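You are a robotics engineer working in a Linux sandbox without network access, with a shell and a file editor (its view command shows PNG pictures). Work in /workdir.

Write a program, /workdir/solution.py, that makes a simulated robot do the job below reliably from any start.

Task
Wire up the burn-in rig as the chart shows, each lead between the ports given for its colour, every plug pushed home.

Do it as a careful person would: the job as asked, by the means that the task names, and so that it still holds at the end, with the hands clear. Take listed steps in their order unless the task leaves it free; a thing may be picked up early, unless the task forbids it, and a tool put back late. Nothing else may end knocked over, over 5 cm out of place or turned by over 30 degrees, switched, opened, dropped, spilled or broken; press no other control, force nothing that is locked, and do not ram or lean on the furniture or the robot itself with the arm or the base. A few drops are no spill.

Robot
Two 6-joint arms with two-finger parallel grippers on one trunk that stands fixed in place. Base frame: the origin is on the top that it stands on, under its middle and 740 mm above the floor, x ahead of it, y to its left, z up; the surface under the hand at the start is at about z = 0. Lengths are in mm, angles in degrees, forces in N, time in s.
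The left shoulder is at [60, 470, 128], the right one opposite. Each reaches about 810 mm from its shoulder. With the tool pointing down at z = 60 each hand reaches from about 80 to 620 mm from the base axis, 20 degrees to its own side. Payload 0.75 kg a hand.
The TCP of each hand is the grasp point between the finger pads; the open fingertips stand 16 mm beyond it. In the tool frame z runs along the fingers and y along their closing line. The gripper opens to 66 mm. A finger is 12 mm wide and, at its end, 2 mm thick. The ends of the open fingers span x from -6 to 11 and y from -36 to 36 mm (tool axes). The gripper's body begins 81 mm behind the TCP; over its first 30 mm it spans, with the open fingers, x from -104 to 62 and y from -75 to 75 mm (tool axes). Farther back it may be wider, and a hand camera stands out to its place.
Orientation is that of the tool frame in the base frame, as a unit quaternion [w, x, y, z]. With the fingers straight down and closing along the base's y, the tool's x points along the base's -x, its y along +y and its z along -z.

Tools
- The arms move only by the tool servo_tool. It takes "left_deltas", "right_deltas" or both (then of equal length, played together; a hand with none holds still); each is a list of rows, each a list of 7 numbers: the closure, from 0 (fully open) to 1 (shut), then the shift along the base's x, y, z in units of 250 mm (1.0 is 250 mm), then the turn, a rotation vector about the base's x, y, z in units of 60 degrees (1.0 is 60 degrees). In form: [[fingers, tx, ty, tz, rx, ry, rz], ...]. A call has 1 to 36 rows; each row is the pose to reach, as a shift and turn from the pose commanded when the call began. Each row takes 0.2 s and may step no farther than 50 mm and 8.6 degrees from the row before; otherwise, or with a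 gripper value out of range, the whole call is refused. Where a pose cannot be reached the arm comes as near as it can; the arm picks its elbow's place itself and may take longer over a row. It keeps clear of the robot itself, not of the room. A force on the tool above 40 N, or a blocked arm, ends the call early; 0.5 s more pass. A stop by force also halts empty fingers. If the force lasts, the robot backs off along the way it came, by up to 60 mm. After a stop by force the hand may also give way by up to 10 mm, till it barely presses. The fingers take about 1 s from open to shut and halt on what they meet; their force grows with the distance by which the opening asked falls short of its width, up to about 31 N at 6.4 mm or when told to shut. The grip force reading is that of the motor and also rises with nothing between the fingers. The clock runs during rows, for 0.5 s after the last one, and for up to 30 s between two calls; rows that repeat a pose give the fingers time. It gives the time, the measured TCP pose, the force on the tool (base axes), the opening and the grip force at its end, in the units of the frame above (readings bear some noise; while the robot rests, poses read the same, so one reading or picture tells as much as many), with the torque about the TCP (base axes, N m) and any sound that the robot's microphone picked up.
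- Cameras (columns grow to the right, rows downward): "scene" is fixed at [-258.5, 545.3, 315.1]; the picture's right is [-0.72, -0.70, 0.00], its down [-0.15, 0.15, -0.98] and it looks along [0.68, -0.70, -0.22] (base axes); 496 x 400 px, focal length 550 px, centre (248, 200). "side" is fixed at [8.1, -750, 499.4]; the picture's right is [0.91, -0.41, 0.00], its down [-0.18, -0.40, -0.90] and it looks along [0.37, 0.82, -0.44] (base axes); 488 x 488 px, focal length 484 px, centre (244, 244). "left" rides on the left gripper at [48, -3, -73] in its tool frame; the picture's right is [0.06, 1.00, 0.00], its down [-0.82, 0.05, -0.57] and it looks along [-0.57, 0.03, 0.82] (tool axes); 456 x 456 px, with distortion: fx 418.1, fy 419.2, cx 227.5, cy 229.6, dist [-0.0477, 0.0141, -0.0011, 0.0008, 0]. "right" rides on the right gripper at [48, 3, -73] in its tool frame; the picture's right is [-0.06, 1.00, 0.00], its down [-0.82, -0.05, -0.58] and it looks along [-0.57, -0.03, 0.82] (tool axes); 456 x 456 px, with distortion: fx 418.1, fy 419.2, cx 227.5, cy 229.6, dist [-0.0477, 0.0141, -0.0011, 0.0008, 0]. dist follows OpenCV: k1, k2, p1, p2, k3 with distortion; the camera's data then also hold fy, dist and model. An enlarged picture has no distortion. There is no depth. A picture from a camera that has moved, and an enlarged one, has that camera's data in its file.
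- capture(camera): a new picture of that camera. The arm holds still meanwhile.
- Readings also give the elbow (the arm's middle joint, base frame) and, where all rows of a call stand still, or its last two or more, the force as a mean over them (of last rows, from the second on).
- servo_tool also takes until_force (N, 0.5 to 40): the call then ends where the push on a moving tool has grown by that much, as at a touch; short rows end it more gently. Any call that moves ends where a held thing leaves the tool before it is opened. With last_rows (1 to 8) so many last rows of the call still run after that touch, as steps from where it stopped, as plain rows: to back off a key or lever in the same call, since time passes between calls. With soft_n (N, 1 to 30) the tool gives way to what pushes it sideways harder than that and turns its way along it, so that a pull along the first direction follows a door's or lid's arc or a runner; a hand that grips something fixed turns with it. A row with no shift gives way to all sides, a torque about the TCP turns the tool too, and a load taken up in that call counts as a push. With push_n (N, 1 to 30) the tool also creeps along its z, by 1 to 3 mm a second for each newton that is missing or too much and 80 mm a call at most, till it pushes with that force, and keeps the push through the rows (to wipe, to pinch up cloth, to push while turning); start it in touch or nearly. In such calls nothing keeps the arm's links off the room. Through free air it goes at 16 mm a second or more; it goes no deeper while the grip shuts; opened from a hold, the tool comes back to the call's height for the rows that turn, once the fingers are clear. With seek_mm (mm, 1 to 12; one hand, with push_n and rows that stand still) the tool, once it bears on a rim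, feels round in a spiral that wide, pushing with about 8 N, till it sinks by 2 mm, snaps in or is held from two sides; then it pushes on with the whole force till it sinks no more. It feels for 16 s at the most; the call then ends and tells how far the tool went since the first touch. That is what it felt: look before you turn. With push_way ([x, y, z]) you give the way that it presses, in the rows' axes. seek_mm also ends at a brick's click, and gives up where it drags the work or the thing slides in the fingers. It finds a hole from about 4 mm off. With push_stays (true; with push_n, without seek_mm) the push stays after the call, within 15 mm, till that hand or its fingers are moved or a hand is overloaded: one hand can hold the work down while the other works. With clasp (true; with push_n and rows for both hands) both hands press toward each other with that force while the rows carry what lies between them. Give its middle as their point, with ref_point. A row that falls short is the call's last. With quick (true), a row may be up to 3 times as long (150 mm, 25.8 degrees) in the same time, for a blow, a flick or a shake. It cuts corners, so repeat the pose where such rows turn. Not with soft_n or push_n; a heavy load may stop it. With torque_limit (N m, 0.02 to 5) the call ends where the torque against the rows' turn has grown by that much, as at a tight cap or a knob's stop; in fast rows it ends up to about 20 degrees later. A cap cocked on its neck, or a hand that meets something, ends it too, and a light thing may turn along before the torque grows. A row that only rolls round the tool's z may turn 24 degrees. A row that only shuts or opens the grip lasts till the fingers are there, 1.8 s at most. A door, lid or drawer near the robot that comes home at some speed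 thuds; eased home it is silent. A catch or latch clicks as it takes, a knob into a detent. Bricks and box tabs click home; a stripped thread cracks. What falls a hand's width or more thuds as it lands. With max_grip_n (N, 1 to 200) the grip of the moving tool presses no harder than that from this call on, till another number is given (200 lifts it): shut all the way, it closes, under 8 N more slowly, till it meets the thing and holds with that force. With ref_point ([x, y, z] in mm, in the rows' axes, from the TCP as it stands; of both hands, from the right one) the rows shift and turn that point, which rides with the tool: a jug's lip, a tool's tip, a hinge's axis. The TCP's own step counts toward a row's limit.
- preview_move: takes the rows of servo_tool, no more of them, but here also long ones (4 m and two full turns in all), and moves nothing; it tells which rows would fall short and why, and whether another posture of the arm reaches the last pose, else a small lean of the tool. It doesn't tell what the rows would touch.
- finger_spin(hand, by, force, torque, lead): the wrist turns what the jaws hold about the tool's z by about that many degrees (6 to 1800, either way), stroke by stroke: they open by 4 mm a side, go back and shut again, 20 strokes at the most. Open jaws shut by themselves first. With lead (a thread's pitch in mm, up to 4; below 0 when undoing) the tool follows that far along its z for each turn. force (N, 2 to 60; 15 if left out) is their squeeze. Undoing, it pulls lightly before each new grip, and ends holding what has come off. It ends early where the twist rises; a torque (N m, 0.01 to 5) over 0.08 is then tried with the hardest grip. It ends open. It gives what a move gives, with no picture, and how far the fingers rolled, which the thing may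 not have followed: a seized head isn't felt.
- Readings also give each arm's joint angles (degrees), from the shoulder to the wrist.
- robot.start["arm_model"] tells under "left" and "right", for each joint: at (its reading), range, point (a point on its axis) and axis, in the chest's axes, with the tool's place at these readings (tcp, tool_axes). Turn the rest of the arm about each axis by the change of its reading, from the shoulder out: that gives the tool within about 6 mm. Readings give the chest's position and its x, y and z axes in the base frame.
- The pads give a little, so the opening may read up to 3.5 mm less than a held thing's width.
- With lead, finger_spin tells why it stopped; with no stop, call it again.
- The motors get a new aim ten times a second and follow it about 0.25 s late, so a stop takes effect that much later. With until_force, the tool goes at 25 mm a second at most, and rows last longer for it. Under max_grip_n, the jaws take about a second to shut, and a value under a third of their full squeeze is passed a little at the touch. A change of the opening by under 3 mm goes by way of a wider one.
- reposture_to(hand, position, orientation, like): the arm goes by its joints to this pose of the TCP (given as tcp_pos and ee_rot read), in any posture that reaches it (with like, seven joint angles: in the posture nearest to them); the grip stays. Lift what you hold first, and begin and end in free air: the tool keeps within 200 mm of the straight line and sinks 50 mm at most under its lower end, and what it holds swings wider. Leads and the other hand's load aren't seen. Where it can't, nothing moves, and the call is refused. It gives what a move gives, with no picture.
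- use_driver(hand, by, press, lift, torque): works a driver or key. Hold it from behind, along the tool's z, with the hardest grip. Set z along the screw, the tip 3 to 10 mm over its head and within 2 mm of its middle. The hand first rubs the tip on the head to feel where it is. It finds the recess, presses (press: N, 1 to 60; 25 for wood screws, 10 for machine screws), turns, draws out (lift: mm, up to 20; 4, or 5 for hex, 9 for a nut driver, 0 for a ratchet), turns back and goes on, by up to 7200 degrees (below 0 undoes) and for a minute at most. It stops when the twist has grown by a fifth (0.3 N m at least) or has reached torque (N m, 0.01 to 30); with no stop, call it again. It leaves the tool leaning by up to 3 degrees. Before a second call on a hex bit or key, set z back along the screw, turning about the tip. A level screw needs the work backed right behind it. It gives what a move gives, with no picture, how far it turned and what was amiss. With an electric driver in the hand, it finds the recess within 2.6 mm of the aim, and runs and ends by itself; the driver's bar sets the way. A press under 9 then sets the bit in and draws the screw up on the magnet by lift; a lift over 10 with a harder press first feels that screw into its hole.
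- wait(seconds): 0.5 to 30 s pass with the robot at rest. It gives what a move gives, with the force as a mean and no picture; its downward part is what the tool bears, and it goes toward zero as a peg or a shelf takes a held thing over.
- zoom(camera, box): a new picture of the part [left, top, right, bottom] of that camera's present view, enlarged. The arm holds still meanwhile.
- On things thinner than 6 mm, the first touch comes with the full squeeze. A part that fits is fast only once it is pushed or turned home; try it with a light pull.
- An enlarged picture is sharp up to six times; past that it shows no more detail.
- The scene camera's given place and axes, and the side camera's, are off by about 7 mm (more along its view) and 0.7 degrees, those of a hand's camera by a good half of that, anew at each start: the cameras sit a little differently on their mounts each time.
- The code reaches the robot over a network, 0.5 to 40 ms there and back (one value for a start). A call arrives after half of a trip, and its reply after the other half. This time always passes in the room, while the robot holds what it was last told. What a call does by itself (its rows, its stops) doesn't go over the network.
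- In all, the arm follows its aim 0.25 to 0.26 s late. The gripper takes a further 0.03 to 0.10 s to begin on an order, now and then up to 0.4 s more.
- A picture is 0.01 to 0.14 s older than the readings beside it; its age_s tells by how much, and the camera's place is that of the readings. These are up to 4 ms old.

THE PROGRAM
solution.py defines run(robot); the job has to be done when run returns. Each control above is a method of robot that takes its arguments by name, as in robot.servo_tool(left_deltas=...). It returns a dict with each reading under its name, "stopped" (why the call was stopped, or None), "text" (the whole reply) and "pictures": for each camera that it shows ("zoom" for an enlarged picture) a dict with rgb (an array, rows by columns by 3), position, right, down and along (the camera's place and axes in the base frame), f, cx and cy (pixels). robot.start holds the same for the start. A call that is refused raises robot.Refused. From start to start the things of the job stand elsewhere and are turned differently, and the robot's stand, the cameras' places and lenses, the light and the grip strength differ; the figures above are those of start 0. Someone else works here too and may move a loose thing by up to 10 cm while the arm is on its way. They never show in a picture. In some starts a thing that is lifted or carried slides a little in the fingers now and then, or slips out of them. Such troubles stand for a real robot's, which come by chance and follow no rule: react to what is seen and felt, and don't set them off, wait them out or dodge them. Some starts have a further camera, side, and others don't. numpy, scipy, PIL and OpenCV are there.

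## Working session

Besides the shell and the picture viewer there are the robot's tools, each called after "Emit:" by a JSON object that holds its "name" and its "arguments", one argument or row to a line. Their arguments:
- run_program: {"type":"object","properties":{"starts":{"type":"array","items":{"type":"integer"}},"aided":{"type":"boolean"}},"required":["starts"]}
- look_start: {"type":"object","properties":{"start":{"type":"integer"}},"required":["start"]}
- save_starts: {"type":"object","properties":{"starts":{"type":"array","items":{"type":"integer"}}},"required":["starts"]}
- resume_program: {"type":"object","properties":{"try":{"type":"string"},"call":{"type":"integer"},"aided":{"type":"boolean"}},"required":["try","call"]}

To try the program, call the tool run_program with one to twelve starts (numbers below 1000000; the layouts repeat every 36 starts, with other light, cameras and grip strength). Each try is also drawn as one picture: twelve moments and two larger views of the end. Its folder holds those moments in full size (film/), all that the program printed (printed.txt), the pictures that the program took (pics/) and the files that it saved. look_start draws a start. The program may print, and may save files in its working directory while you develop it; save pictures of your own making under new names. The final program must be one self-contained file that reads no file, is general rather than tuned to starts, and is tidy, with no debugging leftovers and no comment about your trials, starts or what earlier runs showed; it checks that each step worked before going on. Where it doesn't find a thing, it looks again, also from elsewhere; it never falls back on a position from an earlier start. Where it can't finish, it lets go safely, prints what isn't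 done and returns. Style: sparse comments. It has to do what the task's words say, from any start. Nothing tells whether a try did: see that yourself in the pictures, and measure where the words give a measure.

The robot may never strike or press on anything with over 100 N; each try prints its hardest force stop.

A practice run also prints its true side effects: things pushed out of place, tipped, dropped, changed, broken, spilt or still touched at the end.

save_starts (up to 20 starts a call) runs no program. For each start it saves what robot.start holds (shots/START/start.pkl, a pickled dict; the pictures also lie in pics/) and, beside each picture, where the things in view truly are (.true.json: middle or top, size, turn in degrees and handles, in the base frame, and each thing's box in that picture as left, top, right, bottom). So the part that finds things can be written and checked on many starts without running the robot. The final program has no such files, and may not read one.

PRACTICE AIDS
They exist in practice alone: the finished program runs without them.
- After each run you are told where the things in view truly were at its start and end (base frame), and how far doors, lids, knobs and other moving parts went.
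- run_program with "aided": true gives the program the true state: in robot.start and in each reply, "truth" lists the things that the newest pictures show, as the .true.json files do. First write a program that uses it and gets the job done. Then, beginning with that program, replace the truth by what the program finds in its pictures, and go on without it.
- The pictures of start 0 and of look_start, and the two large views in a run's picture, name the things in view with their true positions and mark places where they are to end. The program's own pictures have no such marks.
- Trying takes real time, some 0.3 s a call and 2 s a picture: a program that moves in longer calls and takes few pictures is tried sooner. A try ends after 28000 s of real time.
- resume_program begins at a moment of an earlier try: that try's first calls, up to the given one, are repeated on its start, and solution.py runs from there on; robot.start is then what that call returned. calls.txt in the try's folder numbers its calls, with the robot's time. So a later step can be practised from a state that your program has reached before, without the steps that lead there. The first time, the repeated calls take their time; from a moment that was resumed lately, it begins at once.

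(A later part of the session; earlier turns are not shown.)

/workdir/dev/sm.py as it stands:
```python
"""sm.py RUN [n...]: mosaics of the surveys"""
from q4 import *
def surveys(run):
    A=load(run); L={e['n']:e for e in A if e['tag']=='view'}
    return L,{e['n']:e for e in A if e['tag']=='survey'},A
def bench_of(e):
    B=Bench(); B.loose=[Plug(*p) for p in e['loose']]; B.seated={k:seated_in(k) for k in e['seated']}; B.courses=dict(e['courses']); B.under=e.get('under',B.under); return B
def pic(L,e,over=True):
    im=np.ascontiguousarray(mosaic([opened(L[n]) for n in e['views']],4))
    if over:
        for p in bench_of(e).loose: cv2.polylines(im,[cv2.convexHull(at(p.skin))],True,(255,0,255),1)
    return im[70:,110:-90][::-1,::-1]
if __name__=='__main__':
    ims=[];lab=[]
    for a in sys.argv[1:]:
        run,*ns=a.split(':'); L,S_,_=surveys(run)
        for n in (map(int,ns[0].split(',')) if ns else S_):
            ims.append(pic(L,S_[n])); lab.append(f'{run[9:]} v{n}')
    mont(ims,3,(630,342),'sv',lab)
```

Emit:
{"name": "run_program", "arguments": {
  "starts": [195,197,201,204,209,212,193,199,200,205,180,189]
}}

```text
start 195: the program ran to its end; ended at 1018 s after 620 calls; force stops 0; side effects: none; picture: runs/026_start195/film.png
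truly, at the start (base frame, mm): black lead middle [258.0, 75.0, 2.0]; black plug middle [367.0, 127.0, 6.0], turned -76.0 degrees; black plug middle [378.0, 82.0, 6.0], turned -76.0 degrees; red lead middle [316.0, -79.0, 2.0]; red plug middle [435.0, -63.0, 5.0], turned -94.0 degrees; red plug middle [433.0, -109.0, 5.0], turned -94.0 degrees; yellow lead middle [236.0, 237.0, 2.0]; yellow plug middle [354.0, 223.0, 5.0], turned -108.0 degrees; yellow plug middle [340.0, 179.0, 5.0], turned -108.0 degrees; blue lead middle [225.0, -205.0, 3.0]; blue plug middle [326.0, -138.0, 5.0], turned -68.0 degrees; blue plug middle [342.0, -180.0, 5.0], turned -73.0 degrees; green lead middle [279.0, 1.0, 2.0]; green plug middle [396.0, 37.0, 5.0], turned -84.0 degrees; green plug middle [401.0, -9.0, 5.0], turned -84.0 degrees; white lead middle [239.0, -262.0, 3.0]
truly, at the end (base frame, mm): black lead middle [344.0, 195.0, 11.0]; black plug middle [461.0, 220.0, 24.0], turned -89.0 degrees; black plug middle [461.0, 161.0, 24.0], turned -90.0 degrees; red lead middle [364.0, 10.0, 12.0]; red plug middle [460.0, 119.0, 24.0], turned -90.0 degrees; red plug middle [460.0, -17.0, 24.0], turned -90.0 degrees; yellow lead middle [352.0, -15.0, 13.0]; yellow plug middle [459.0, 77.0, 24.0], turned -90.0 degrees; yellow plug middle [460.0, -109.0, 24.0], turned -90.0 degrees; blue lead middle [362.0, -77.0, 11.0]; blue plug middle [459.0, 35.0, 23.0], turned -92.0 degrees; blue plug middle [460.0, -204.0, 24.0], turned -90.0 degrees; green lead middle [362.0, -129.0, 12.0]; green plug middle [463.0, -59.0, 24.0], turned -90.0 degrees; green plug middle [463.0, -246.0, 24.0], turned -90.0 degrees; white lead middle [345.0, -220.0, 10.0]

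start 197: the program ran to its end; ended at 949 s after 592 calls; force stops 0; side effects: none; picture: runs/026_start197/film.png
truly, at the start (base frame, mm): black lead middle [294.0, 119.0, 2.0]; black plug middle [411.0, 147.0, 6.0], turned -87.0 degrees; black plug middle [413.0, 101.0, 6.0], turned -87.0 degrees; red lead middle [269.0, -78.0, 2.0]; red plug middle [389.0, -93.0, 5.0], turned -108.0 degrees; red plug middle [375.0, -137.0, 5.0], turned -108.0 degrees; yellow lead middle [309.0, 216.0, 2.0]; yellow plug middle [426.0, 236.0, 5.0], turned -91.0 degrees; yellow plug middle [426.0, 190.0, 5.0], turned -91.0 degrees; blue lead middle [268.0, -186.0, 2.0]; blue plug middle [385.0, -217.0, 5.0], turned -116.0 degrees; blue plug middle [365.0, -259.0, 5.0], turned -116.0 degrees; green lead middle [268.0, 10.0, 2.0]; green plug middle [388.0, -9.0, 5.0], turned -109.0 degrees; green plug middle [373.0, -52.0, 5.0], turned -109.0 degrees; white lead middle [289.0, -396.0, 2.0]
truly, at the end (base frame, mm): black lead middle [344.0, 135.0, 10.0]; black plug middle [461.0, 170.0, 24.0], turned -90.0 degrees; black plug middle [461.0, 111.0, 24.0], turned -90.0 degrees; red lead middle [345.0, -4.0, 10.0]; red plug middle [459.0, 69.0, 24.0], turned -90.0 degrees; red plug middle [460.0, -67.0, 24.0], turned -90.0 degrees; yellow lead middle [352.0, -66.0, 14.0]; yellow plug middle [459.0, 27.0, 24.0], turned -90.0 degrees; yellow plug middle [460.0, -159.0, 24.0], turned -90.0 degrees; blue lead middle [360.0, -140.0, 12.0]; blue plug middle [459.0, -15.0, 24.0], turned -90.0 degrees; blue plug middle [460.0, -254.0, 24.0], turned -90.0 degrees; green lead middle [353.0, -198.0, 11.0]; green plug middle [464.0, -109.0, 24.0], turned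 -90.0 degrees; green plug middle [463.0, -296.0, 24.0], turned -90.0 degrees; white lead middle [345.0, -268.0, 12.0]

start 201: the program ran to its end; ended at 1160 s after 717 calls; force stops 0; side effects: none; picture: runs/026_start201/film.png
truly, at the start (base frame, mm): black lead middle [235.0, 142.0, 2.0]; black plug middle [355.0, 130.0, 6.0], turned -107.0 degrees; black plug middle [342.0, 86.0, 6.0], turned -107.0 degrees; red lead middle [299.0, -94.0, 2.0]; red plug middle [413.0, -63.0, 5.0], turned -79.0 degrees; red plug middle [422.0, -108.0, 5.0], turned -79.0 degrees; yellow lead middle [250.0, 278.0, 2.0]; yellow plug middle [369.0, 277.0, 5.0], turned -102.0 degrees; yellow plug middle [360.0, 232.0, 5.0], turned -102.0 degrees; blue lead middle [237.0, -149.0, 2.0]; blue plug middle [357.0, -132.0, 5.0], turned -93.0 degrees; blue plug middle [355.0, -178.0, 5.0], turned -93.0 degrees; green lead middle [310.0, 38.0, 2.0]; green plug middle [431.0, 28.0, 5.0], turned -105.0 degrees; green plug middle [419.0, -16.0, 5.0], turned -105.0 degrees; white lead middle [249.0, -335.0, 2.0]
truly, at the end (base frame, mm): black lead middle [343.0, 191.0, 11.0]; black plug middle [461.0, 220.0, 24.0], turned -90.0 degrees; black plug middle [461.0, 161.0, 24.0], turned -90.0 degrees; red lead middle [345.0, 51.0, 9.0]; red plug middle [459.0, 119.0, 24.0], turned -90.0 degrees; red plug middle [460.0, -17.0, 24.0], turned -90.0 degrees; yellow lead middle [352.0, -15.0, 13.0]; yellow plug middle [459.0, 77.0, 24.0], turned -90.0 degrees; yellow plug middle [460.0, -109.0, 24.0], turned -90.0 degrees; blue lead middle [361.0, -90.0, 11.0]; blue plug middle [459.0, 35.0, 24.0], turned -90.0 degrees; blue plug middle [460.0, -204.0,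 24.0], turned -90.0 degrees; green lead middle [381.0, -109.0, 14.0]; green plug middle [464.0, -59.0, 24.0], turned -90.0 degrees; green plug middle [463.0, -246.0, 24.0], turned -90.0 degrees; white lead middle [345.0, -216.0, 12.0]

start 204: the program ran to its end; ended at 1127 s after 674 calls; force stops 0; side effects: none; picture: runs/026_start204/film.png
truly, at the start (base frame, mm): black lead middle [274.0, 124.0, 2.0]; black plug middle [395.0, 140.0, 6.0], turned -93.0 degrees; black plug middle [388.0, 95.0, 6.0], turned -97.0 degrees; red lead middle [264.0, -51.0, 2.0]; red plug middle [384.0, -55.0, 5.0], turned -103.0 degrees; red plug middle [375.0, -100.0, 5.0], turned -103.0 degrees; yellow lead middle [193.0, 102.0, 4.0]; yellow plug middle [302.0, 115.0, 5.0], turned -102.0 degrees; yellow plug middle [313.0, 58.0, 5.0], turned -110.0 degrees; blue lead middle [282.0, -212.0, 2.0]; blue plug middle [397.0, -174.0, 5.0], turned -82.0 degrees; blue plug middle [402.0, -220.0, 5.0], turned -81.0 degrees; green lead middle [297.0, 44.0, 2.0]; green plug middle [410.0, 62.0, 5.0], turned -95.0 degrees; green plug middle [422.0, 13.0, 5.0], turned -102.0 degrees; white lead middle [204.0, -278.0, 2.0]
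truly, at the end (base frame, mm): black lead middle [344.0, 194.0, 11.0]; black plug middle [461.0, 220.0, 24.0], turned -90.0 degrees; black plug middle [461.0, 161.0, 24.0], turned -90.0 degrees; red lead middle [345.0, 49.0, 10.0]; red plug middle [459.0, 119.0, 24.0], turned -90.0 degrees; red plug middle [460.0, -17.0, 24.0], turned -90.0 degrees; yellow lead middle [352.0, -16.0, 12.0]; yellow plug middle [459.0, 77.0, 24.0], turned -90.0 degrees; yellow plug middle [460.0, -109.0, 24.0], turned -90.0 degrees; blue lead middle [362.0, -91.0, 13.0]; blue plug middle [459.0, 35.0, 24.0], turned -90.0 degrees; blue plug middle [460.0, -204.0, 24.0], turned -90.0 degrees; green lead middle [353.0, -149.0, 9.0]; green plug middle [463.0, -59.0, 24.0], turned -90.0 degrees; green plug middle [463.0, -246.0, 24.0], turned -90.0 degrees; white lead middle [345.0, -217.0, 12.0]

start 209: the program ran to its end; ended at 2026 s after 1143 calls; force stops 0; side effects: none; picture: runs/026_start209/film.png
truly, at the start (base frame, mm): black lead middle [279.0, 99.0, 3.0]; black plug middle [396.0, 51.0, 6.0], turned -117.0 degrees; black plug middle [352.0, 9.0, 6.0], turned -127.0 degrees; red lead middle [234.0, -205.0, 3.0]; red plug middle [350.0, -168.0, 5.0], turned -86.0 degrees; red plug middle [354.0, -216.0, 5.0], turned -85.0 degrees; yellow lead middle [306.0, 120.0, 4.0]; yellow plug middle [416.0, 169.0, 5.0], turned -76.0 degrees; yellow plug middle [423.0, 123.0, 5.0], turned -75.0 degrees; blue lead middle [300.0, -239.0, 2.0]; blue plug middle [420.0, -252.0, 5.0], turned -107.0 degrees; blue plug middle [407.0, -296.0, 5.0], turned -107.0 degrees; green lead middle [294.0, -61.0, 2.0]; green plug middle [415.0, -78.0, 5.0], turned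 -109.0 degrees; green plug middle [401.0, -122.0, 5.0], turned -109.0 degrees; white lead middle [178.0, -337.0, 2.0]
truly, at the end (base frame, mm): black lead middle [426.0, 29.0, 15.0]; black plug middle [460.0, 119.0, 24.0], turned -87.0 degrees; black plug middle [461.0, 61.0, 24.0], turned -90.0 degrees; red lead middle [379.0, -102.0, 15.0]; red plug middle [459.0, 19.0, 24.0], turned -89.0 degrees; red plug middle [460.0, -118.0, 24.0], turned -89.0 degrees; yellow lead middle [402.0, -84.0, 21.0]; yellow plug middle [459.0, -23.0, 24.0], turned -90.0 degrees; yellow plug middle [460.0, -208.0, 24.0], turned -95.0 degrees; blue lead middle [358.0, -183.0, 11.0]; blue plug middle [459.0, -65.0, 24.0], turned -90.0 degrees; blue plug middle [460.0, -303.0, 24.0], turned -93.0 degrees; green lead middle [378.0, -210.0, 14.0]; green plug middle [463.0, -159.0, 24.0], turned -90.0 degrees; green plug middle [463.0, -346.0, 24.0], turned -91.0 degrees; white lead middle [345.0, -319.0, 12.0]
Trying again: the right arm was stopped: stopped in row 1 (right hand): the held thing left the tool; the commanded pose is now the measured one
Trying again: the fingers closed to 1.8 mm on the yellow plug

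start 212: the program ran to its end; ended at 1393 s after 825 calls; force stops 0; side effects: none; picture: runs/026_start212/film.png
truly, at the start (base frame, mm): black lead middle [282.0, 82.0, 3.0]; black plug middle [401.0, 73.0, 6.0], turned -102.0 degrees; black plug middle [390.0, 28.0, 6.0], turned -106.0 degrees; red lead middle [293.0, -118.0, 2.0]; red plug middle [413.0, -114.0, 5.0], turned -99.0 degrees; red plug middle [407.0, -159.0, 5.0], turned -99.0 degrees; yellow lead middle [315.0, 139.0, 3.0]; yellow plug middle [432.0, 166.0, 5.0], turned -88.0 degrees; yellow plug middle [432.0, 120.0, 5.0], turned -89.0 degrees; blue lead middle [183.0, -178.0, 2.0]; blue plug middle [303.0, -191.0, 5.0], turned -107.0 degrees; blue plug middle [290.0, -236.0, 5.0], turned -107.0 degrees; green lead middle [246.0, -34.0, 2.0]; green plug middle [366.0, -15.0, 5.0], turned -92.0 degrees; green plug middle [365.0, -61.0, 5.0], turned -92.0 degrees; white lead middle [166.0, -264.0, 2.0]
truly, at the end (base frame, mm): black lead middle [350.0, 151.0, 11.0]; black plug middle [461.0, 111.0, 24.0], turned -90.0 degrees; black plug middle [461.0, 170.0, 24.0], turned -90.0 degrees; red lead middle [358.0, -40.0, 11.0]; red plug middle [459.0, 68.0, 24.0], turned -86.0 degrees; red plug middle [460.0, -67.0, 24.0], turned -90.0 degrees; yellow lead middle [352.0, -66.0, 12.0]; yellow plug middle [459.0, 27.0, 24.0], turned -90.0 degrees; yellow plug middle [460.0, -159.0, 24.0], turned -90.0 degrees; blue lead middle [368.0, -151.0, 12.0]; blue plug middle [460.0, -15.0, 24.0], turned -90.0 degrees; blue plug middle [460.0, -254.0, 24.0], turned -90.0 degrees; green lead middle [358.0, -184.0, 11.0]; green plug middle [464.0, -109.0, 24.0], turned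 -90.0 degrees; green plug middle [464.0, -296.0, 24.0], turned -90.0 degrees; white lead middle [345.0, -267.0, 12.0]

start 193: the program ran to its end; ended at 1133 s after 679 calls; force stops 0; side effects: none; picture: runs/026_start193/film.png
truly, at the start (base frame, mm): black lead middle [257.0, -17.0, 2.0]; black plug middle [345.0, 66.0, 6.0], turned -58.0 degrees; black plug middle [369.0, 27.0, 6.0], turned -58.0 degrees; red lead middle [214.0, -143.0, 2.0]; red plug middle [331.0, -111.0, 5.0], turned -86.0 degrees; red plug middle [335.0, -157.0, 5.0], turned -86.0 degrees; yellow lead middle [300.0, 118.0, 2.0]; yellow plug middle [377.0, 208.0, 5.0], turned -52.0 degrees; yellow plug middle [407.0, 173.0, 5.0], turned -52.0 degrees; blue lead middle [236.0, -252.0, 2.0]; blue plug middle [354.0, -231.0, 5.0], turned -91.0 degrees; blue plug middle [354.0, -277.0, 5.0], turned -91.0 degrees; green lead middle [256.0, -83.0, 4.0]; green plug middle [364.0, -37.0, 5.0], turned -80.0 degrees; green plug middle [380.0, -76.0, 5.0], turned -82.0 degrees; white lead middle [196.0, -316.0, 2.0]
truly, at the end (base frame, mm): black lead middle [344.0, 146.0, 13.0]; black plug middle [461.0, 170.0, 24.0], turned -90.0 degrees; black plug middle [461.0, 111.0, 25.0], turned -90.0 degrees; red lead middle [346.0, -8.0, 11.0]; red plug middle [459.0, 69.0, 24.0], turned -90.0 degrees; red plug middle [460.0, -67.0, 24.0], turned -90.0 degrees; yellow lead middle [367.0, -52.0, 15.0]; yellow plug middle [459.0, 27.0, 24.0], turned -90.0 degrees; yellow plug middle [460.0, -159.0, 24.0], turned -90.0 degrees; blue lead middle [358.0, -142.0, 11.0]; blue plug middle [459.0, -16.0, 24.0], turned -88.0 degrees; blue plug middle [460.0, -254.0, 24.0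], turned -90.0 degrees; green lead middle [358.0, -188.0, 11.0]; green plug middle [463.0, -109.0, 24.0], turned -90.0 degrees; green plug middle [463.0, -296.0, 24.0], turned -90.0 degrees; white lead middle [345.0, -267.0, 12.0]

start 199: the program ran to its end; ended at 1176 s after 734 calls; force stops 0; side effects: none; picture: runs/026_start199/film.png
truly, at the start (base frame, mm): black lead middle [290.0, 211.0, 2.0]; black plug middle [409.0, 241.0, 6.0], turned -88.0 degrees; black plug middle [407.0, 195.0, 6.0], turned -84.0 degrees; red lead middle [257.0, -40.0, 2.0]; red plug middle [376.0, -61.0, 5.0], turned -110.0 degrees; red plug middle [360.0, -103.0, 5.0], turned -119.0 degrees; yellow lead middle [236.0, 215.0, 3.0]; yellow plug middle [348.0, 254.0, 5.0], turned -84.0 degrees; yellow plug middle [354.0, 209.0, 5.0], turned -85.0 degrees; blue lead middle [297.0, -61.0, 4.0]; blue plug middle [421.0, -116.0, 5.0], turned -117.0 degrees; blue plug middle [362.0, -145.0, 5.0], turned -118.0 degrees; green lead middle [289.0, 128.0, 2.0]; green plug middle [411.0, 127.0, 5.0], turned -101.0 degrees; green plug middle [402.0, 82.0, 5.0], turned -101.0 degrees; white lead middle [278.0, -213.0, 2.0]
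truly, at the end (base frame, mm): black lead middle [344.0, 194.0, 11.0]; black plug middle [461.0, 220.0, 24.0], turned -90.0 degrees; black plug middle [461.0, 161.0, 24.0], turned -90.0 degrees; red lead middle [346.0, 41.0, 10.0]; red plug middle [459.0, 119.0, 24.0], turned -90.0 degrees; red plug middle [460.0, -17.0, 24.0], turned -90.0 degrees; yellow lead middle [352.0, -16.0, 14.0]; yellow plug middle [459.0, 77.0, 24.0], turned -90.0 degrees; yellow plug middle [460.0, -109.0, 24.0], turned -90.0 degrees; blue lead middle [358.0, -83.0, 12.0]; blue plug middle [459.0, 35.0, 24.0], turned -89.0 degrees; blue plug middle [460.0, -204.0, 24.0], turned -90.0 degrees; green lead middle [370.0, -118.0, 14.0]; green plug middle [463.0, -59.0, 24.0], turned -90.0 degrees; green plug middle [463.0, -246.0, 24.0], turned -90.0 degrees; white lead middle [345.0, -219.0, 10.0]

start 200: the program ran to its end; ended at 1181 s after 712 calls; force stops 0; side effects: none; picture: runs/026_start200/film.png
truly, at the start (base frame, mm): black lead middle [256.0, 101.0, 3.0]; black plug middle [373.0, 108.0, 6.0], turned -94.0 degrees; black plug middle [371.0, 62.0, 6.0], turned -100.0 degrees; red lead middle [264.0, -158.0, 4.0]; red plug middle [369.0, -95.0, 5.0], turned -70.0 degrees; red plug middle [383.0, -139.0, 5.0], turned -68.0 degrees; yellow lead middle [267.0, 163.0, 3.0]; yellow plug middle [370.0, 221.0, 5.0], turned -72.0 degrees; yellow plug middle [385.0, 178.0, 5.0], turned -72.0 degrees; blue lead middle [226.0, -186.0, 2.0]; blue plug middle [343.0, -211.0, 5.0], turned -108.0 degrees; blue plug middle [329.0, -253.0, 5.0], turned -112.0 degrees; green lead middle [236.0, -27.0, 2.0]; green plug middle [357.0, -12.0, 5.0], turned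 -94.0 degrees; green plug middle [354.0, -58.0, 5.0], turned -94.0 degrees; white lead middle [275.0, -310.0, 2.0]
truly, at the end (base frame, mm): black lead middle [343.0, 143.0, 11.0]; black plug middle [461.0, 170.0, 24.0], turned -90.0 degrees; black plug middle [461.0, 111.0, 24.0], turned -90.0 degrees; red lead middle [345.0, -4.0, 10.0]; red plug middle [459.0, 69.0, 24.0], turned -90.0 degrees; red plug middle [460.0, -67.0, 24.0], turned -90.0 degrees; yellow lead middle [354.0, -58.0, 12.0]; yellow plug middle [459.0, 27.0, 24.0], turned -90.0 degrees; yellow plug middle [460.0, -159.0, 24.0], turned -90.0 degrees; blue lead middle [360.0, -142.0, 12.0]; blue plug middle [460.0, -15.0, 24.0], turned -90.0 degrees; blue plug middle [460.0, -254.0, 24.0], turned -90.0 degrees; green lead middle [360.0, -180.0, 9.0]; green plug middle [463.0, -109.0, 24.0], turned -90.0 degrees; green plug middle [463.0, -296.0, 24.0], turned -90.0 degrees; white lead middle [345.0, -267.0, 12.0]

start 205: the program ran to its end; ended at 1346 s after 812 calls; force stops 0; side effects: none; picture: runs/026_start205/film.png
truly, at the start (base frame, mm): black lead middle [253.0, -6.0, 4.0]; black plug middle [356.0, 67.0, 6.0], turned -69.0 degrees; black plug middle [363.0, 17.0, 6.0], turned -59.0 degrees; red lead middle [292.0, -158.0, 3.0]; red plug middle [406.0, -114.0, 5.0], turned -81.0 degrees; red plug middle [413.0, -159.0, 5.0], turned -84.0 degrees; yellow lead middle [262.0, 166.0, 2.0]; yellow plug middle [380.0, 170.0, 5.0], turned -99.0 degrees; yellow plug middle [374.0, 124.0, 5.0], turned -99.0 degrees; blue lead middle [280.0, -180.0, 4.0]; blue plug middle [395.0, -219.0, 5.0], turned -119.0 degrees; blue plug middle [372.0, -257.0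, 5.0], turned -112.0 degrees; green lead middle [277.0, -31.0, 2.0]; green plug middle [399.0, -30.0, 5.0], turned -97.0 degrees; green plug middle [390.0, -75.0, 5.0], turned -105.0 degrees; white lead middle [284.0, -393.0, 2.0]
truly, at the end (base frame, mm): black lead middle [349.0, 114.0, 13.0]; black plug middle [461.0, 170.0, 24.0], turned -90.0 degrees; black plug middle [461.0, 111.0, 24.0], turned -90.0 degrees; red lead middle [349.0, -1.0, 12.0]; red plug middle [459.0, 69.0, 24.0], turned -90.0 degrees; red plug middle [460.0, -68.0, 23.0], turned -88.0 degrees; yellow lead middle [354.0, -82.0, 13.0]; yellow plug middle [459.0, 27.0, 24.0], turned -90.0 degrees; yellow plug middle [460.0, -159.0, 24.0], turned -90.0 degrees; blue lead middle [361.0, -139.0, 10.0]; blue plug middle [459.0, -15.0, 23.0], turned -89.0 degrees; blue plug middle [460.0, -254.0, 24.0], turned -91.0 degrees; green lead middle [365.0, -173.0, 12.0]; green plug middle [463.0, -109.0, 24.0], turned -90.0 degrees; green plug middle [463.0, -296.0, 24.0], turned -90.0 degrees; white lead middle [345.0, -267.0, 11.0]

start 180: the program ran to its end; ended at 1014 s after 625 calls; force stops 0; side effects: none; picture: runs/026_start180/film.png
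truly, at the start (base frame, mm): black lead middle [270.0, 74.0, 2.0]; black plug middle [379.0, 124.0, 6.0], turned -76.0 degrees; black plug middle [390.0, 79.0, 6.0], turned -76.0 degrees; red lead middle [244.0, -205.0, 2.0]; red plug middle [340.0, -131.0, 5.0], turned -64.0 degrees; red plug middle [361.0, -172.0, 5.0], turned -64.0 degrees; yellow lead middle [280.0, 270.0, 2.0]; yellow plug middle [389.0, 222.0, 5.0], turned -125.0 degrees; yellow plug middle [363.0, 184.0, 5.0], turned -125.0 degrees; blue lead middle [238.0, -278.0, 2.0]; blue plug middle [345.0, -222.0, 5.0], turned -74.0 degrees; blue plug middle [358.0, -266.0, 5.0], turned -74.0 degrees; green lead middle [276.0, -64.0, 2.0]; green plug middle [377.0, 5.0, 5.0], turned -67.0 degrees; green plug middle [395.0, -38.0, 5.0], turned -67.0 degrees; white lead middle [311.0, -340.0, 2.0]
truly, at the end (base frame, mm): black lead middle [344.0, 145.0, 12.0]; black plug middle [461.0, 170.0, 24.0], turned -90.0 degrees; black plug middle [460.0, 111.0, 25.0], turned -90.0 degrees; red lead middle [349.0, -20.0, 11.0]; red plug middle [459.0, 69.0, 24.0], turned -89.0 degrees; red plug middle [460.0, -67.0, 24.0], turned -90.0 degrees; yellow lead middle [352.0, -65.0, 14.0]; yellow plug middle [459.0, 27.0, 24.0], turned -90.0 degrees; yellow plug middle [460.0, -159.0, 24.0], turned -90.0 degrees; blue lead middle [360.0, -139.0, 11.0]; blue plug middle [459.0, -15.0, 23.0], turned -90.0 degrees; blue plug middle [460.0, -254.0, 24.0], turned -90.0 degrees; green lead middle [354.0, -193.0, 12.0]; green plug middle [464.0, -109.0, 24.0], turned -90.0 degrees; green plug middle [464.0, -296.0, 24.0], turned -90.0 degrees; white lead middle [345.0, -268.0, 10.0]

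start 189: the program ran to its end; ended at 1193 s after 711 calls; force stops 0; side effects: none; picture: runs/026_start189/film.png
truly, at the start (base frame, mm): black lead middle [290.0, 166.0, 2.0]; black plug middle [410.0, 175.0, 6.0], turned -97.0 degrees; black plug middle [404.0, 130.0, 6.0], turned -97.0 degrees; red lead middle [268.0, -113.0, 4.0]; red plug middle [363.0, -51.0, 5.0], turned -55.0 degrees; red plug middle [390.0, -88.0, 5.0], turned -56.0 degrees; yellow lead middle [266.0, 236.0, 2.0]; yellow plug middle [380.0, 271.0, 5.0], turned -84.0 degrees; yellow plug middle [385.0, 225.0, 5.0], turned -84.0 degrees; blue lead middle [191.0, -144.0, 2.0]; blue plug middle [312.0, -139.0, 5.0], turned -99.0 degrees; blue plug middle [306.0, -184.0, 5.0], turned -99.0 degrees; green lead middle [205.0, 80.0, 2.0]; green plug middle [322.0, 115.0, 5.0], turned -84.0 degrees; green plug middle [327.0, 69.0, 5.0], turned -84.0 degrees; white lead middle [228.0, -266.0, 2.0]
truly, at the end (base frame, mm): black lead middle [344.0, 185.0, 11.0]; black plug middle [461.0, 220.0, 24.0], turned -90.0 degrees; black plug middle [461.0, 161.0, 24.0], turned -90.0 degrees; red lead middle [345.0, 51.0, 10.0]; red plug middle [459.0, 119.0, 24.0], turned -88.0 degrees; red plug middle [460.0, -17.0, 24.0], turned -90.0 degrees; yellow lead middle [352.0, -19.0, 11.0]; yellow plug middle [459.0, 77.0, 24.0], turned -90.0 degrees; yellow plug middle [460.0, -109.0, 24.0], turned -90.0 degrees; blue lead middle [358.0, -85.0, 12.0]; blue plug middle [459.0, 35.0, 24.0], turned -90.0 degrees; blue plug middle [460.0, -204.0, 24.0], turned -90.0 degrees; green lead middle [353.0, -151.0, 11.0]; green plug middle [463.0, -59.0, 24.0], turned -90.0 degrees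; green plug middle [464.0, -246.0, 24.0], turned -90.0 degrees; white lead middle [345.0, -217.0, 12.0]
```

```bash
cd /workdir; for d in runs/026_*; do echo "== $d"; grep "!!\|NUDGE\|PRESS\|END\|CHART\|checked\|force" $d/say.txt | cut -c1-170; done
```

```text
== runs/026_start180
[49s v14] CHART ok
[951s v179]   in hand [ 3.2  0.1  0.6 -0.  -0.5 -0. ]  !! slid
[1011s v193] checked True
[1014s v193] END real 1894
== runs/026_start189
[49s v14] CHART ok
[1190s v216] checked True
[1193s v216] END real 2122
== runs/026_start193
[93s v27] CHART ok
[1130s v209] checked True
[1133s v209] END real 2045
== runs/026_start195
[51s v15] CHART ok
[257s v53]   in hand [ 4.2 -0.1  0.9  0.   0.2  0.1]  !! slid
[385s v75]   in hand [-3.3  0.   1.1 -0.  -4.9 -0. ]  !! slid
[400s v75]   aims 9 [12.2  6.9  7.6  7.2  7.4  9.3  7.3  9.7  9.2] !! push failed
[411s v76]   force [-30.6  -8.9   7.4]
[955s v171]   in hand [ 3.2  0.1  0.4 -0.  -0.1 -0.2]  !! slid
[1016s v185] checked True
[1018s v185] END real 1976
== runs/026_start197
[49s v14] CHART ok
[418s v79]   force [-30.6  -3.8   8.1]
[945s v177] checked True
[949s v177] END real 1826
== runs/026_start199
[48s v14] CHART ok
[164s v33]   aims 1 [3.8] !! push failed
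[258s v48]   aims 9 [5.2 6.3 5.  6.3 5.8 2.5 5.8 6.1 5.5] !! push failed
[329s v54]   aims 6 [4.2 3.9 5.1 4.2 5.4 3.4] !! push failed
[339s v55]   aims 3 [3.6 3.7 3.8] !! push failed
[346s v56]   aims 1 [3.3] !! push failed
[359s v57]   aims 5 [2.5 3.6 2.5 4.4 2.6] !! push failed
[369s v58]   aims 2 [3.1 3.1] !! push failed
[372s v58]   !! NOT SEATED LOGGER USB 3
[1173s v207] checked True
[1176s v207] END real 2245
== runs/026_start200
[50s v15] CHART ok
[256s v55]   in hand [ 3.  -0.   0.3 -0.  -0.6  0.1]  !! slid
[638s v119]   force [-29.5  -5.3   8.6]
[1014s v184]   in hand [ 3.  -0.1  0.2 -0.  -0.3 -0.1]  !! slid
[1177s v217] checked True
[1181s v217] END real 2108
== runs/026_start201
[49s v14] CHART ok
[756s v140]   aims 9 [8.6 7.9 7.7 2.2 8.  6.9 6.5 6.4 7.4] !! push failed
[1157s v214] checked True
[1160s v214] END real 2117
== runs/026_start204
[49s v14] CHART ok
[821s v145]   NUDGE
[1124s v203] checked True
[1127s v203] END real 2039
== runs/026_start205
[48s v14] CHART ok
[1343s v248] checked True
[1346s v248] END real 2442
== runs/026_start209
[64s v18] CHART ok
[403s v75]   in hand [0. 0. 0. 0. 0. 0.] !! unsure 
[405s v75]   !! NOT SEATED DOCK A IN 3
[478s v89]   in hand [ 3.3 -0.1  0.5  0.  -1.8  0.1]  !! slid
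[955s v174] survey blac(-92,54,71) yela(-134,169,69) blua(-92,-137,-48) bluc(-66,-165,-19,m0.62) whik(-190,-261,-17) whik(-176,-217,-17) !! missing ['black']
[1070s v196] survey blac(-137,200,122) blac(-123,193,121) blua(-92,-138,-48) bluc(-65,-165,-17) whik(-190,-261,-17) whik(-175,-218,-17) !! missing ['yellow']
[1106s v200]   NUDGE
[1111s v200] !! Trying again: the right arm was stopped: stopped in row 1 (right hand): the held thing left the tool; the commanded pose is now the measured one
[1195s v216]   !! blocked [-132.5  213.7   18.5] [ 1.3  1.6  9.9  0.8 -0.5  0. ] [-3.9 -7.7  4.2]
[1198s v216]   !! blocked [-132.5  213.7   18.5] [ 1.8  1.6  9.8  0.9 -0.5  0. ] [-3.6 -8.1  4.4]
[1200s v216]   !! blocked [-132.5  213.7   18.5] [ 1.2  0.6  9.8  0.7 -0.5  0. ] [-3.8 -7.4  3.6]
[1202s v216] !! Trying again: the fingers closed to 1.8 mm on the yellow plug
[1383s v244]   aims 4 [3.6 2.9 4.3 4.2] !! push failed
[1396s v245]   aims 2 [4.4 5.1] !! push failed
[1408s v246]   aims 2 [5.7 5.3] !! push failed
[1421s v247]   force [-29.7   3.8   2.9]
[1421s v247]   aims 2 [4.9 5.3] !! push failed
[1434s v248]   aims 2 [5.  4.8] !! push failed
[1437s v248]   !! NOT SEATED SUPPLY OUT 6
[1502s v261] !! unseen in confirm
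[1890s v326]   PRESS LOGGER USB -1.5 blue usb-c [-14.5, -169.5, 24.2] y-3 r1 p-3 m0.80 f1.00
[1906s v326]   !! port LOGGER USB kept
[1912s v328]   PRESS LOGGER B -0.7 white jack [-14.2, -255.0, 24.3] y-0 r0 p-3 m0.88 f1.00
[1929s v328]   !! port LOGGER B kept
[1973s v338] checked False
[2023s v352] checked True
[2026s v352] END real 3276
== runs/026_start212
[48s v14] CHART ok
[1390s v255] checked True
[1393s v255] END real 2403
```

View /workdir/runs/026_start209/film.png

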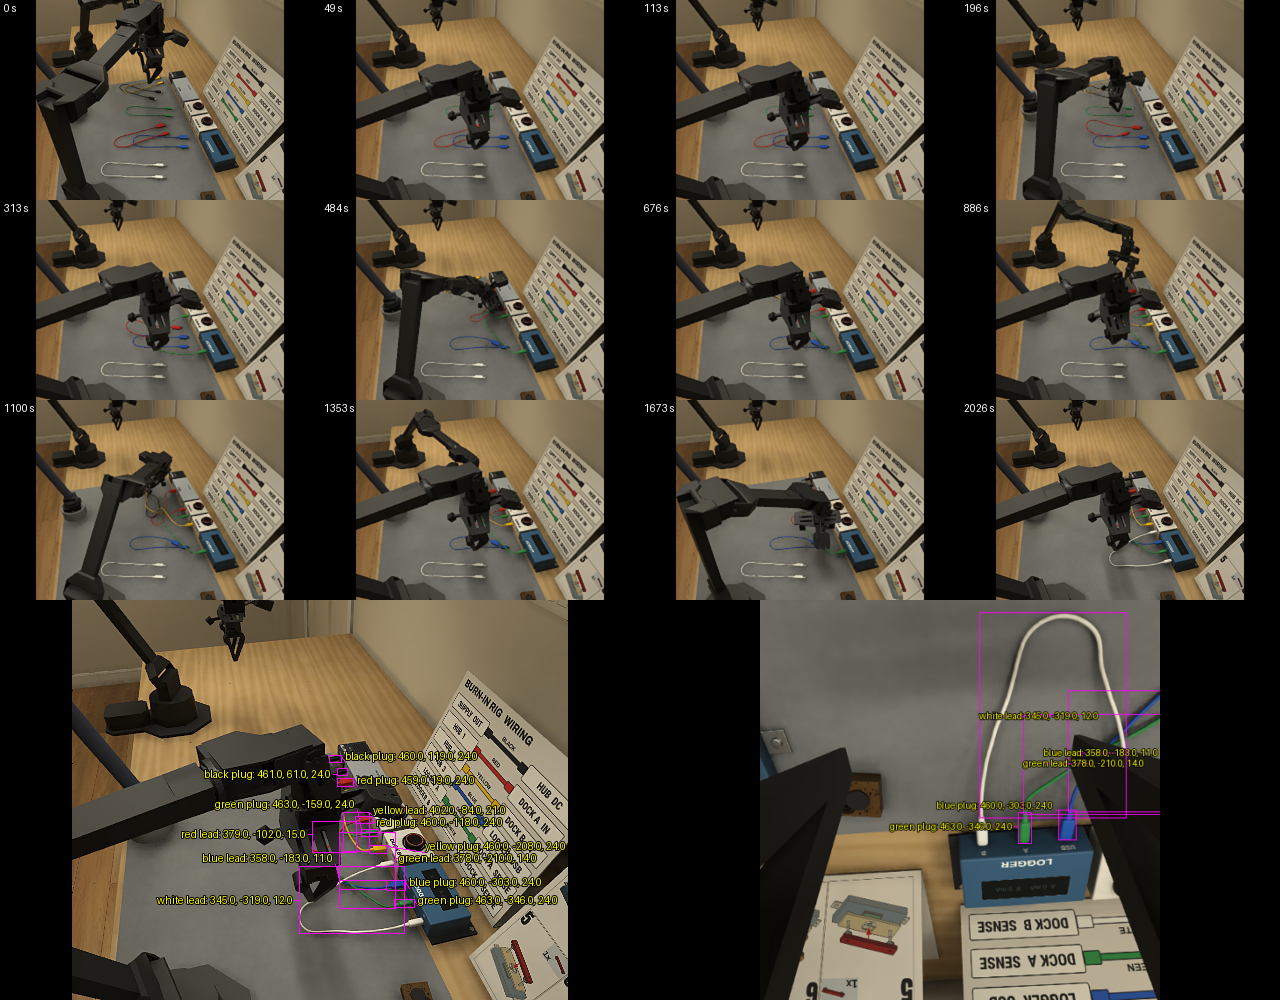

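```bash
cd /workdir; awk '{t=substr($1,2)+0} t>=295 && t<=440' runs/026_start199/say.txt | cut -c1-170; echo; awk '{t=substr($1,2)+0} t>=1345 && t<=1440' runs/026_start209/say.txt | cut -c1-170
```

```text
[296s v53]   pick tilt 25 yaw -46 low 0.8 gap 25.0 run 0 back 23.5 cost 0.3 harm 0.0
[299s v53]   down [-110.3 -108.1   19. ] [ 0.  -0.2 -0.4 -0.2  0.1 -0.3] [-0.8  0.7  3.5]
[300s v53]   grip 11.5 13.8 5.0 low 0.2
[307s v53]   grip 11.5 12.7 3.4 low 4.3
[308s v53]   grip 2.2 12.0 25.8 low 4.6
[314s v54]   in hand [-2.7  0.1 -1.  -0.1 -0.1 -0.5]  
[328s v54]   press 3.0 [-8.6  1.3 -1.8 -0.1  0.8 -0. ] [-13.9  -1.2   1.2]
[329s v54]   press 6.0 [-8.5  1.2 -1.8 -0.1  0.8 -0.5] [-15.1  -1.3   1.4]
[329s v54]   aims 6 [4.2 3.9 5.1 4.2 5.4 3.4] !! push failed
[330s v55]   in hand [ 1.2 -0.1 -1.  -0.1  4.4 -0.4]  
[338s v55]   press 3.0 [-7.   1.5 -0.4 -0.   0.5  0.1] [-15.   -2.5   1.9]
[339s v55]   press 6.0 [-6.9  1.4 -0.5  0.2  0.6 -0.3] [-15.9  -1.2   1.5]
[339s v55]   aims 3 [3.6 3.7 3.8] !! push failed
[340s v56]   in hand [ 1.  -0.1  0.2 -0.1 -0.4 -0.1]  
[345s v56]   press 3.0 [-5.9  1.3 -2.4 -0.1  0.5  0.2] [-12.2  -1.9   1.2]
[346s v56]   press 6.0 [-5.9  1.1 -2.6  0.1  0.8 -0.3] [-17.2  -1.2   1. ]
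[346s v56]   aims 1 [3.3] !! push failed
[347s v57]   in hand [ 0.3 -0.1  0.2 -0.1 -1.3 -0.1]  
[358s v57]   press 3.0 [-6.1  2.6 -0.7 -0.2  0.7  0.2] [-13.   -3.3   2.1]
[359s v57]   press 6.0 [-5.8  2.7 -1.4  0.2  0.8 -0.1] [-15.3  -1.7   0.5]
[359s v57]   aims 5 [2.5 3.6 2.5 4.4 2.6] !! push failed
[360s v58]   in hand [ 0.4 -0.1  0.2  0.  -1.5 -0.1]  
[368s v58]   press 3.0 [-5.5  0.4 -1.   0.1  0.8 -0.1] [-11.   -1.4   1.4]
[369s v58]   press 6.0 [-5.5  0.3 -1.1  0.1  0.8 -0.2] [-14.8  -1.4   1.4]
[369s v58]   aims 2 [3.1 3.1] !! push failed
[372s v58]   !! NOT SEATED LOGGER USB 3
[378s v58]   LAY bluc(-58,-76,-33,m0.00)
[406s v67] survey blac(-66,274,2) blac(-67,228,6) reda(-98,-27,-20) redc(-112,-69,-28) yela(-128,285,6) yelc(-119,242,4) bluc(-58,-77,-32) grek(-74,116,-12) grek(-66,161,
[406s v67]   under bla<yel:1/1 red<blu:1/1
[406s v67] PLAN bluc(-58,-77,-32) LOGGER USB  outlook 2.1 real 918
[424s v70]   seen right blue usb-c [-57.6, -76.9, 4.6] y-32 r0 p0 m0.99 f1.00
[430s v71]   pick tilt 25 yaw -32 low 0.8 gap 25.0 run 0 back 0 cost 0.0 harm 0.0
[434s v71]   down [-60.7 -75.   19. ] [ 0.7  0.  -0.3 -0.1 -0.   0.1] [-0.7  1.   5.1]
[435s v71]   grip 11.5 12.7 3.0 low 0.5
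[436s v71]   grip 2.2 12.0 21.7 low 0.5

[1349s v243]   pick tilt 15 yaw 135 low 1.4 gap 24.0 run 0 back 0 cost 0.1 harm 0.0
[1353s v243]   down [-151.   168.2   19.1] [-0.3  0.5 -1.4  0.2 -0.1 -0. ] [ 4.  -6.2 -0.5]
[1354s v243]   grip 10.5 11.2 12.7 low 0.5
[1355s v243]   grip 2.2 10.8 32.9 low 0.7
[1368s v244]   in hand [ 1.1 -0.   0.3 -0.   0.6 -0.3]  
[1377s v244]   press 3.0 [-4.5 -0.2  0.2  0.   0.5  0.2] [-8.4  1.8  0.2]
[1379s v244]   press 6.0 [-2.4 -0.1  0.1 -0.3  0.7  0.1] [-12.8   1.8   2. ]
[1380s v244]   press 9.0 [-1.4 -0.3 -0.1 -0.3  0.9  0.2] [-17.8   3.    1.6]
[1381s v244]   press 12.0 [-1.1 -0.4 -0.  -0.5  0.9  0.8] [-25.2   1.9   3.3]
[1383s v244]   press 15.0 [-1.1 -0.5 -0.2 -0.6  1.1  0.5] [-28.3   3.2   4.7]
[1383s v244]   aims 4 [3.6 2.9 4.3 4.2] !! push failed
[1384s v245]   in hand [ 0.6  0.   1.8 -0.  -5.6 -0. ]  
[1390s v245]   press 3.0 [-3.8 -0.2  2.5 -0.2  0.5  0.3] [-11.2   3.8   1. ]
[1392s v245]   press 6.0 [-2.8 -0.4  2.3 -0.3  0.7  0.3] [-14.1   3.    2.3]
[1393s v245]   press 9.0 [-1.1 -0.6  2.4 -0.6  0.8  0.6] [-19.7   5.4   2.9]
[1394s v245]   press 12.0 [-0.8 -0.6  2.5 -0.6  1.2  0.6] [-24.1   5.5   3.4]
[1396s v245]   press 15.0 [-0.9 -0.5  2.3 -0.6  1.3  0.8] [-25.1   1.9   2.3]
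[1396s v245]   aims 2 [4.4 5.1] !! push failed
[1397s v246]   in hand [ 0.1  0.   0.2 -0.  -1.3  0. ]  
[1403s v246]   press 3.0 [-6.5 -0.4 -0.7  0.   0.7  0.1] [-12.3   5.2   2.4]
[1404s v246]   press 6.0 [-6.4 -0.5 -0.7 -0.1  0.9  0.3] [-17.    4.2   5.9]
[1406s v246]   press 9.0 [-6.4 -0.6 -0.6 -0.1  1.   0.4] [-20.    4.9   2.3]
[1407s v246]   press 12.0 [-6.3 -0.9 -0.5 -0.1  1.1  0.4] [-25.7   4.2   7.3]
[1408s v246]   press 15.0 [-6.2 -1.  -0.3 -0.3  1.2  0.7] [-28.4   4.4   8.3]
[1408s v246]   aims 2 [5.7 5.3] !! push failed
[1410s v247]   in hand [ 0.2 -0.   0.4 -0.  -1.9 -0. ]  
[1416s v247]   press 3.0 [-3.9 -0.3  2.5 -0.5  0.3 -0.3] [-9.4  3.8  1.9]
[1417s v247]   press 6.0 [-2.2 -0.5  2.4 -0.1  0.7  0.2] [-16.    5.4   2.2]
[1419s v247]   press 9.0 [-1.6 -0.4  2.3 -0.2  1.   0.3] [-19.4   3.2   2.9]
[1420s v247]   press 12.0 [-0.7 -0.5  2.5 -0.3  1.   0.4] [-19.7  -0.1   2.9]
[1421s v247]   force [-29.7   3.8   2.9]
[1421s v247]   press 15.0 [-0.3 -0.6  2.4 -0.8  1.2  0.4] [-29.7   3.8   2.9]
[1421s v247]   aims 2 [4.9 5.3] !! push failed
[1423s v248]   in hand [ 0.  -0.   0.4 -0.  -1.9 -0.1]  
[1429s v248]   press 3.0 [-5.4 -0.7  0.9  0.2  0.6  0.2] [-13.    6.9   3.4]
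[1430s v248]   press 6.0 [-5.2 -0.9  1.1 -0.   0.8  0.2] [-17.7   6.6   4.3]
[1432s v248]   press 9.0 [-5.  -0.8  1.5 -0.1  0.8  0.6] [-18.3   3.5   7.4]
[1433s v248]   press 12.0 [-0.9 -0.5  1.7 -0.4  0.7  0.2] [-18.5   1.6   0.8]
[1434s v248]   press 15.0 [-0.3 -0.6  1.7 -0.7  0.9  0.6] [-29.3   3.6   3.5]
[1434s v248]   aims 2 [5.  4.8] !! push failed
[1437s v248]   !! NOT SEATED SUPPLY OUT 6
```

```bash
cd /workdir/dev; cat s2.py; cat r6.py
```

```text
from r7 import *
ims=[];lab=[]
for a in sys.argv[1:]:
    run,ns=a.split(':'); A=load(run if '_' in run else '013_start'+run); L={e['n']:e for e in A if e['tag']=='view'}; H={e['n']:e for e in A if e['tag']=='inhand'}
    for n in map(int,ns.split(',')):
        v=opened(L[n]); h=H[n]; im=cv2.resize((v.rgb[20:270,103:353]*1.5).clip(0,255).astype(np.uint8),None,fx=2,fy=2)
        for T,col in ((h['before'],(0,255,0)),(h['after'],(255,0,255))):
            p=Plug(h['colour'],h['kind'],v.hand@T); P,_=p.outline(carry(inverse(p.T),v.T[:3,3]),1.5)
            for q in (v.px(carry(p.T,P))-[103,20])*2+.5: cv2.circle(im,(int(q[0]),int(q[1])),1,col,-1)
        ims.append(im); lab.append(f'{run}:{n}')
mont(ims,4,470,'sv',lab)
from sm import *
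ims=[];lab=[]
for a in sys.argv[1:]:
    run,ns=a.split(':'); L={e['n']:e for e in load(run if '_' in run else '013_start'+run) if e['tag']=='view'}
    for n in ns.split(','): ims.append(L[int(n)]['rgb']); lab.append(f'{run[-2:]} v{n}')
mont(ims,5,380,'sv',lab)
```

```bash
cd /workdir/dev; python3 s2.py 026_start199:54,55,56,58 026_start209:244,245,246,248; awk '{t=substr($1,2)+0} t>=1437 && t<=1600' ../runs/026_start209/say.txt | cut -c1-170
```

```text
[1437s v248]   !! NOT SEATED SUPPLY OUT 6
[1444s v248]   LAY blac(-62,232,14,m0.00)
[1473s v257] survey blac(-97,221,81) blac(-61,228,-7) blua(-93,-137,-48) bluc(-65,-165,-18,m0.63) whik(-176,-217,-17) whik(-190,-261,-17)
[1473s v257]   under bla<red:-1/1 bla<yel:1/1
[1473s v257] PLAN blac(-97,221,81) SUPPLY OUT  outlook 5.2 real 2601
[1496s v260]   seen left black dc [-97.5, 221.1, 4.7] y80 r-4 p-5 m0.84 f0.96
[1502s v261] !! unseen in confirm
[1530s v270] survey blac(-97,221,79) blac(-70,230,-16) blua(-92,-138,-48) bluc(-66,-165,-17,m0.62) whik(-176,-217,-17) whik(-190,-261,-16)
[1530s v270]   under
[1530s v270] PLAN blac(-97,221,79) SUPPLY OUT  outlook 2.0 real 2661
[1551s v273]   seen left black dc [-97.4, 221.3, 4.6] y80 r-3 p-5 m0.86 f0.97
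[1556s v274]   pick tilt 25 yaw 80 low 0.8 gap 24.0 run 0 back 28.0 cost 0.3 harm 0.0
[1559s v274]   down [-98.1 217.7  19. ] [-0.2  0.4 -0.8  0.3  0.2  0. ] [ 3.3 -6.3 -0.4]
[1560s v274]   grip 10.5 11.7 5.3 low -0.1
[1561s v274]   grip 2.2 10.8 31.4 low -0.1
[1568s v275]   in hand [ 0.8  0.   0.9 -0.  -2.2 -0. ]  
[1573s v275]   press 3.0 [-4.7  0.   0.2 -0.   0.5 -0.1] [-6.1  1.5 -1.9]
[1574s v275]   press 6.0 [-2.  -0.2  0.1 -0.3  0.5  0.2] [-9.  -1.9 -1. ]
[1576s v275]   text None ['heard: snap']
[1576s v275]   press 9.0 [ 1.6 -0.2  0.1 -0.2  0.4  0.3] [-15.9   1.7  -0.7]
[1577s v275]   press 11.0 [ 1.6 -0.3  0.1 -0.2  0.5  0.3] [-19.4  -1.5   3.6]
[1577s v275]   aims 1 [4.8] 
[1577s v275]   SEATED SUPPLY OUT 7
[1580s v275] PLAN blac(-89,212,-76,m0.00) HUB DC  outlook 2.0 real 2728
```

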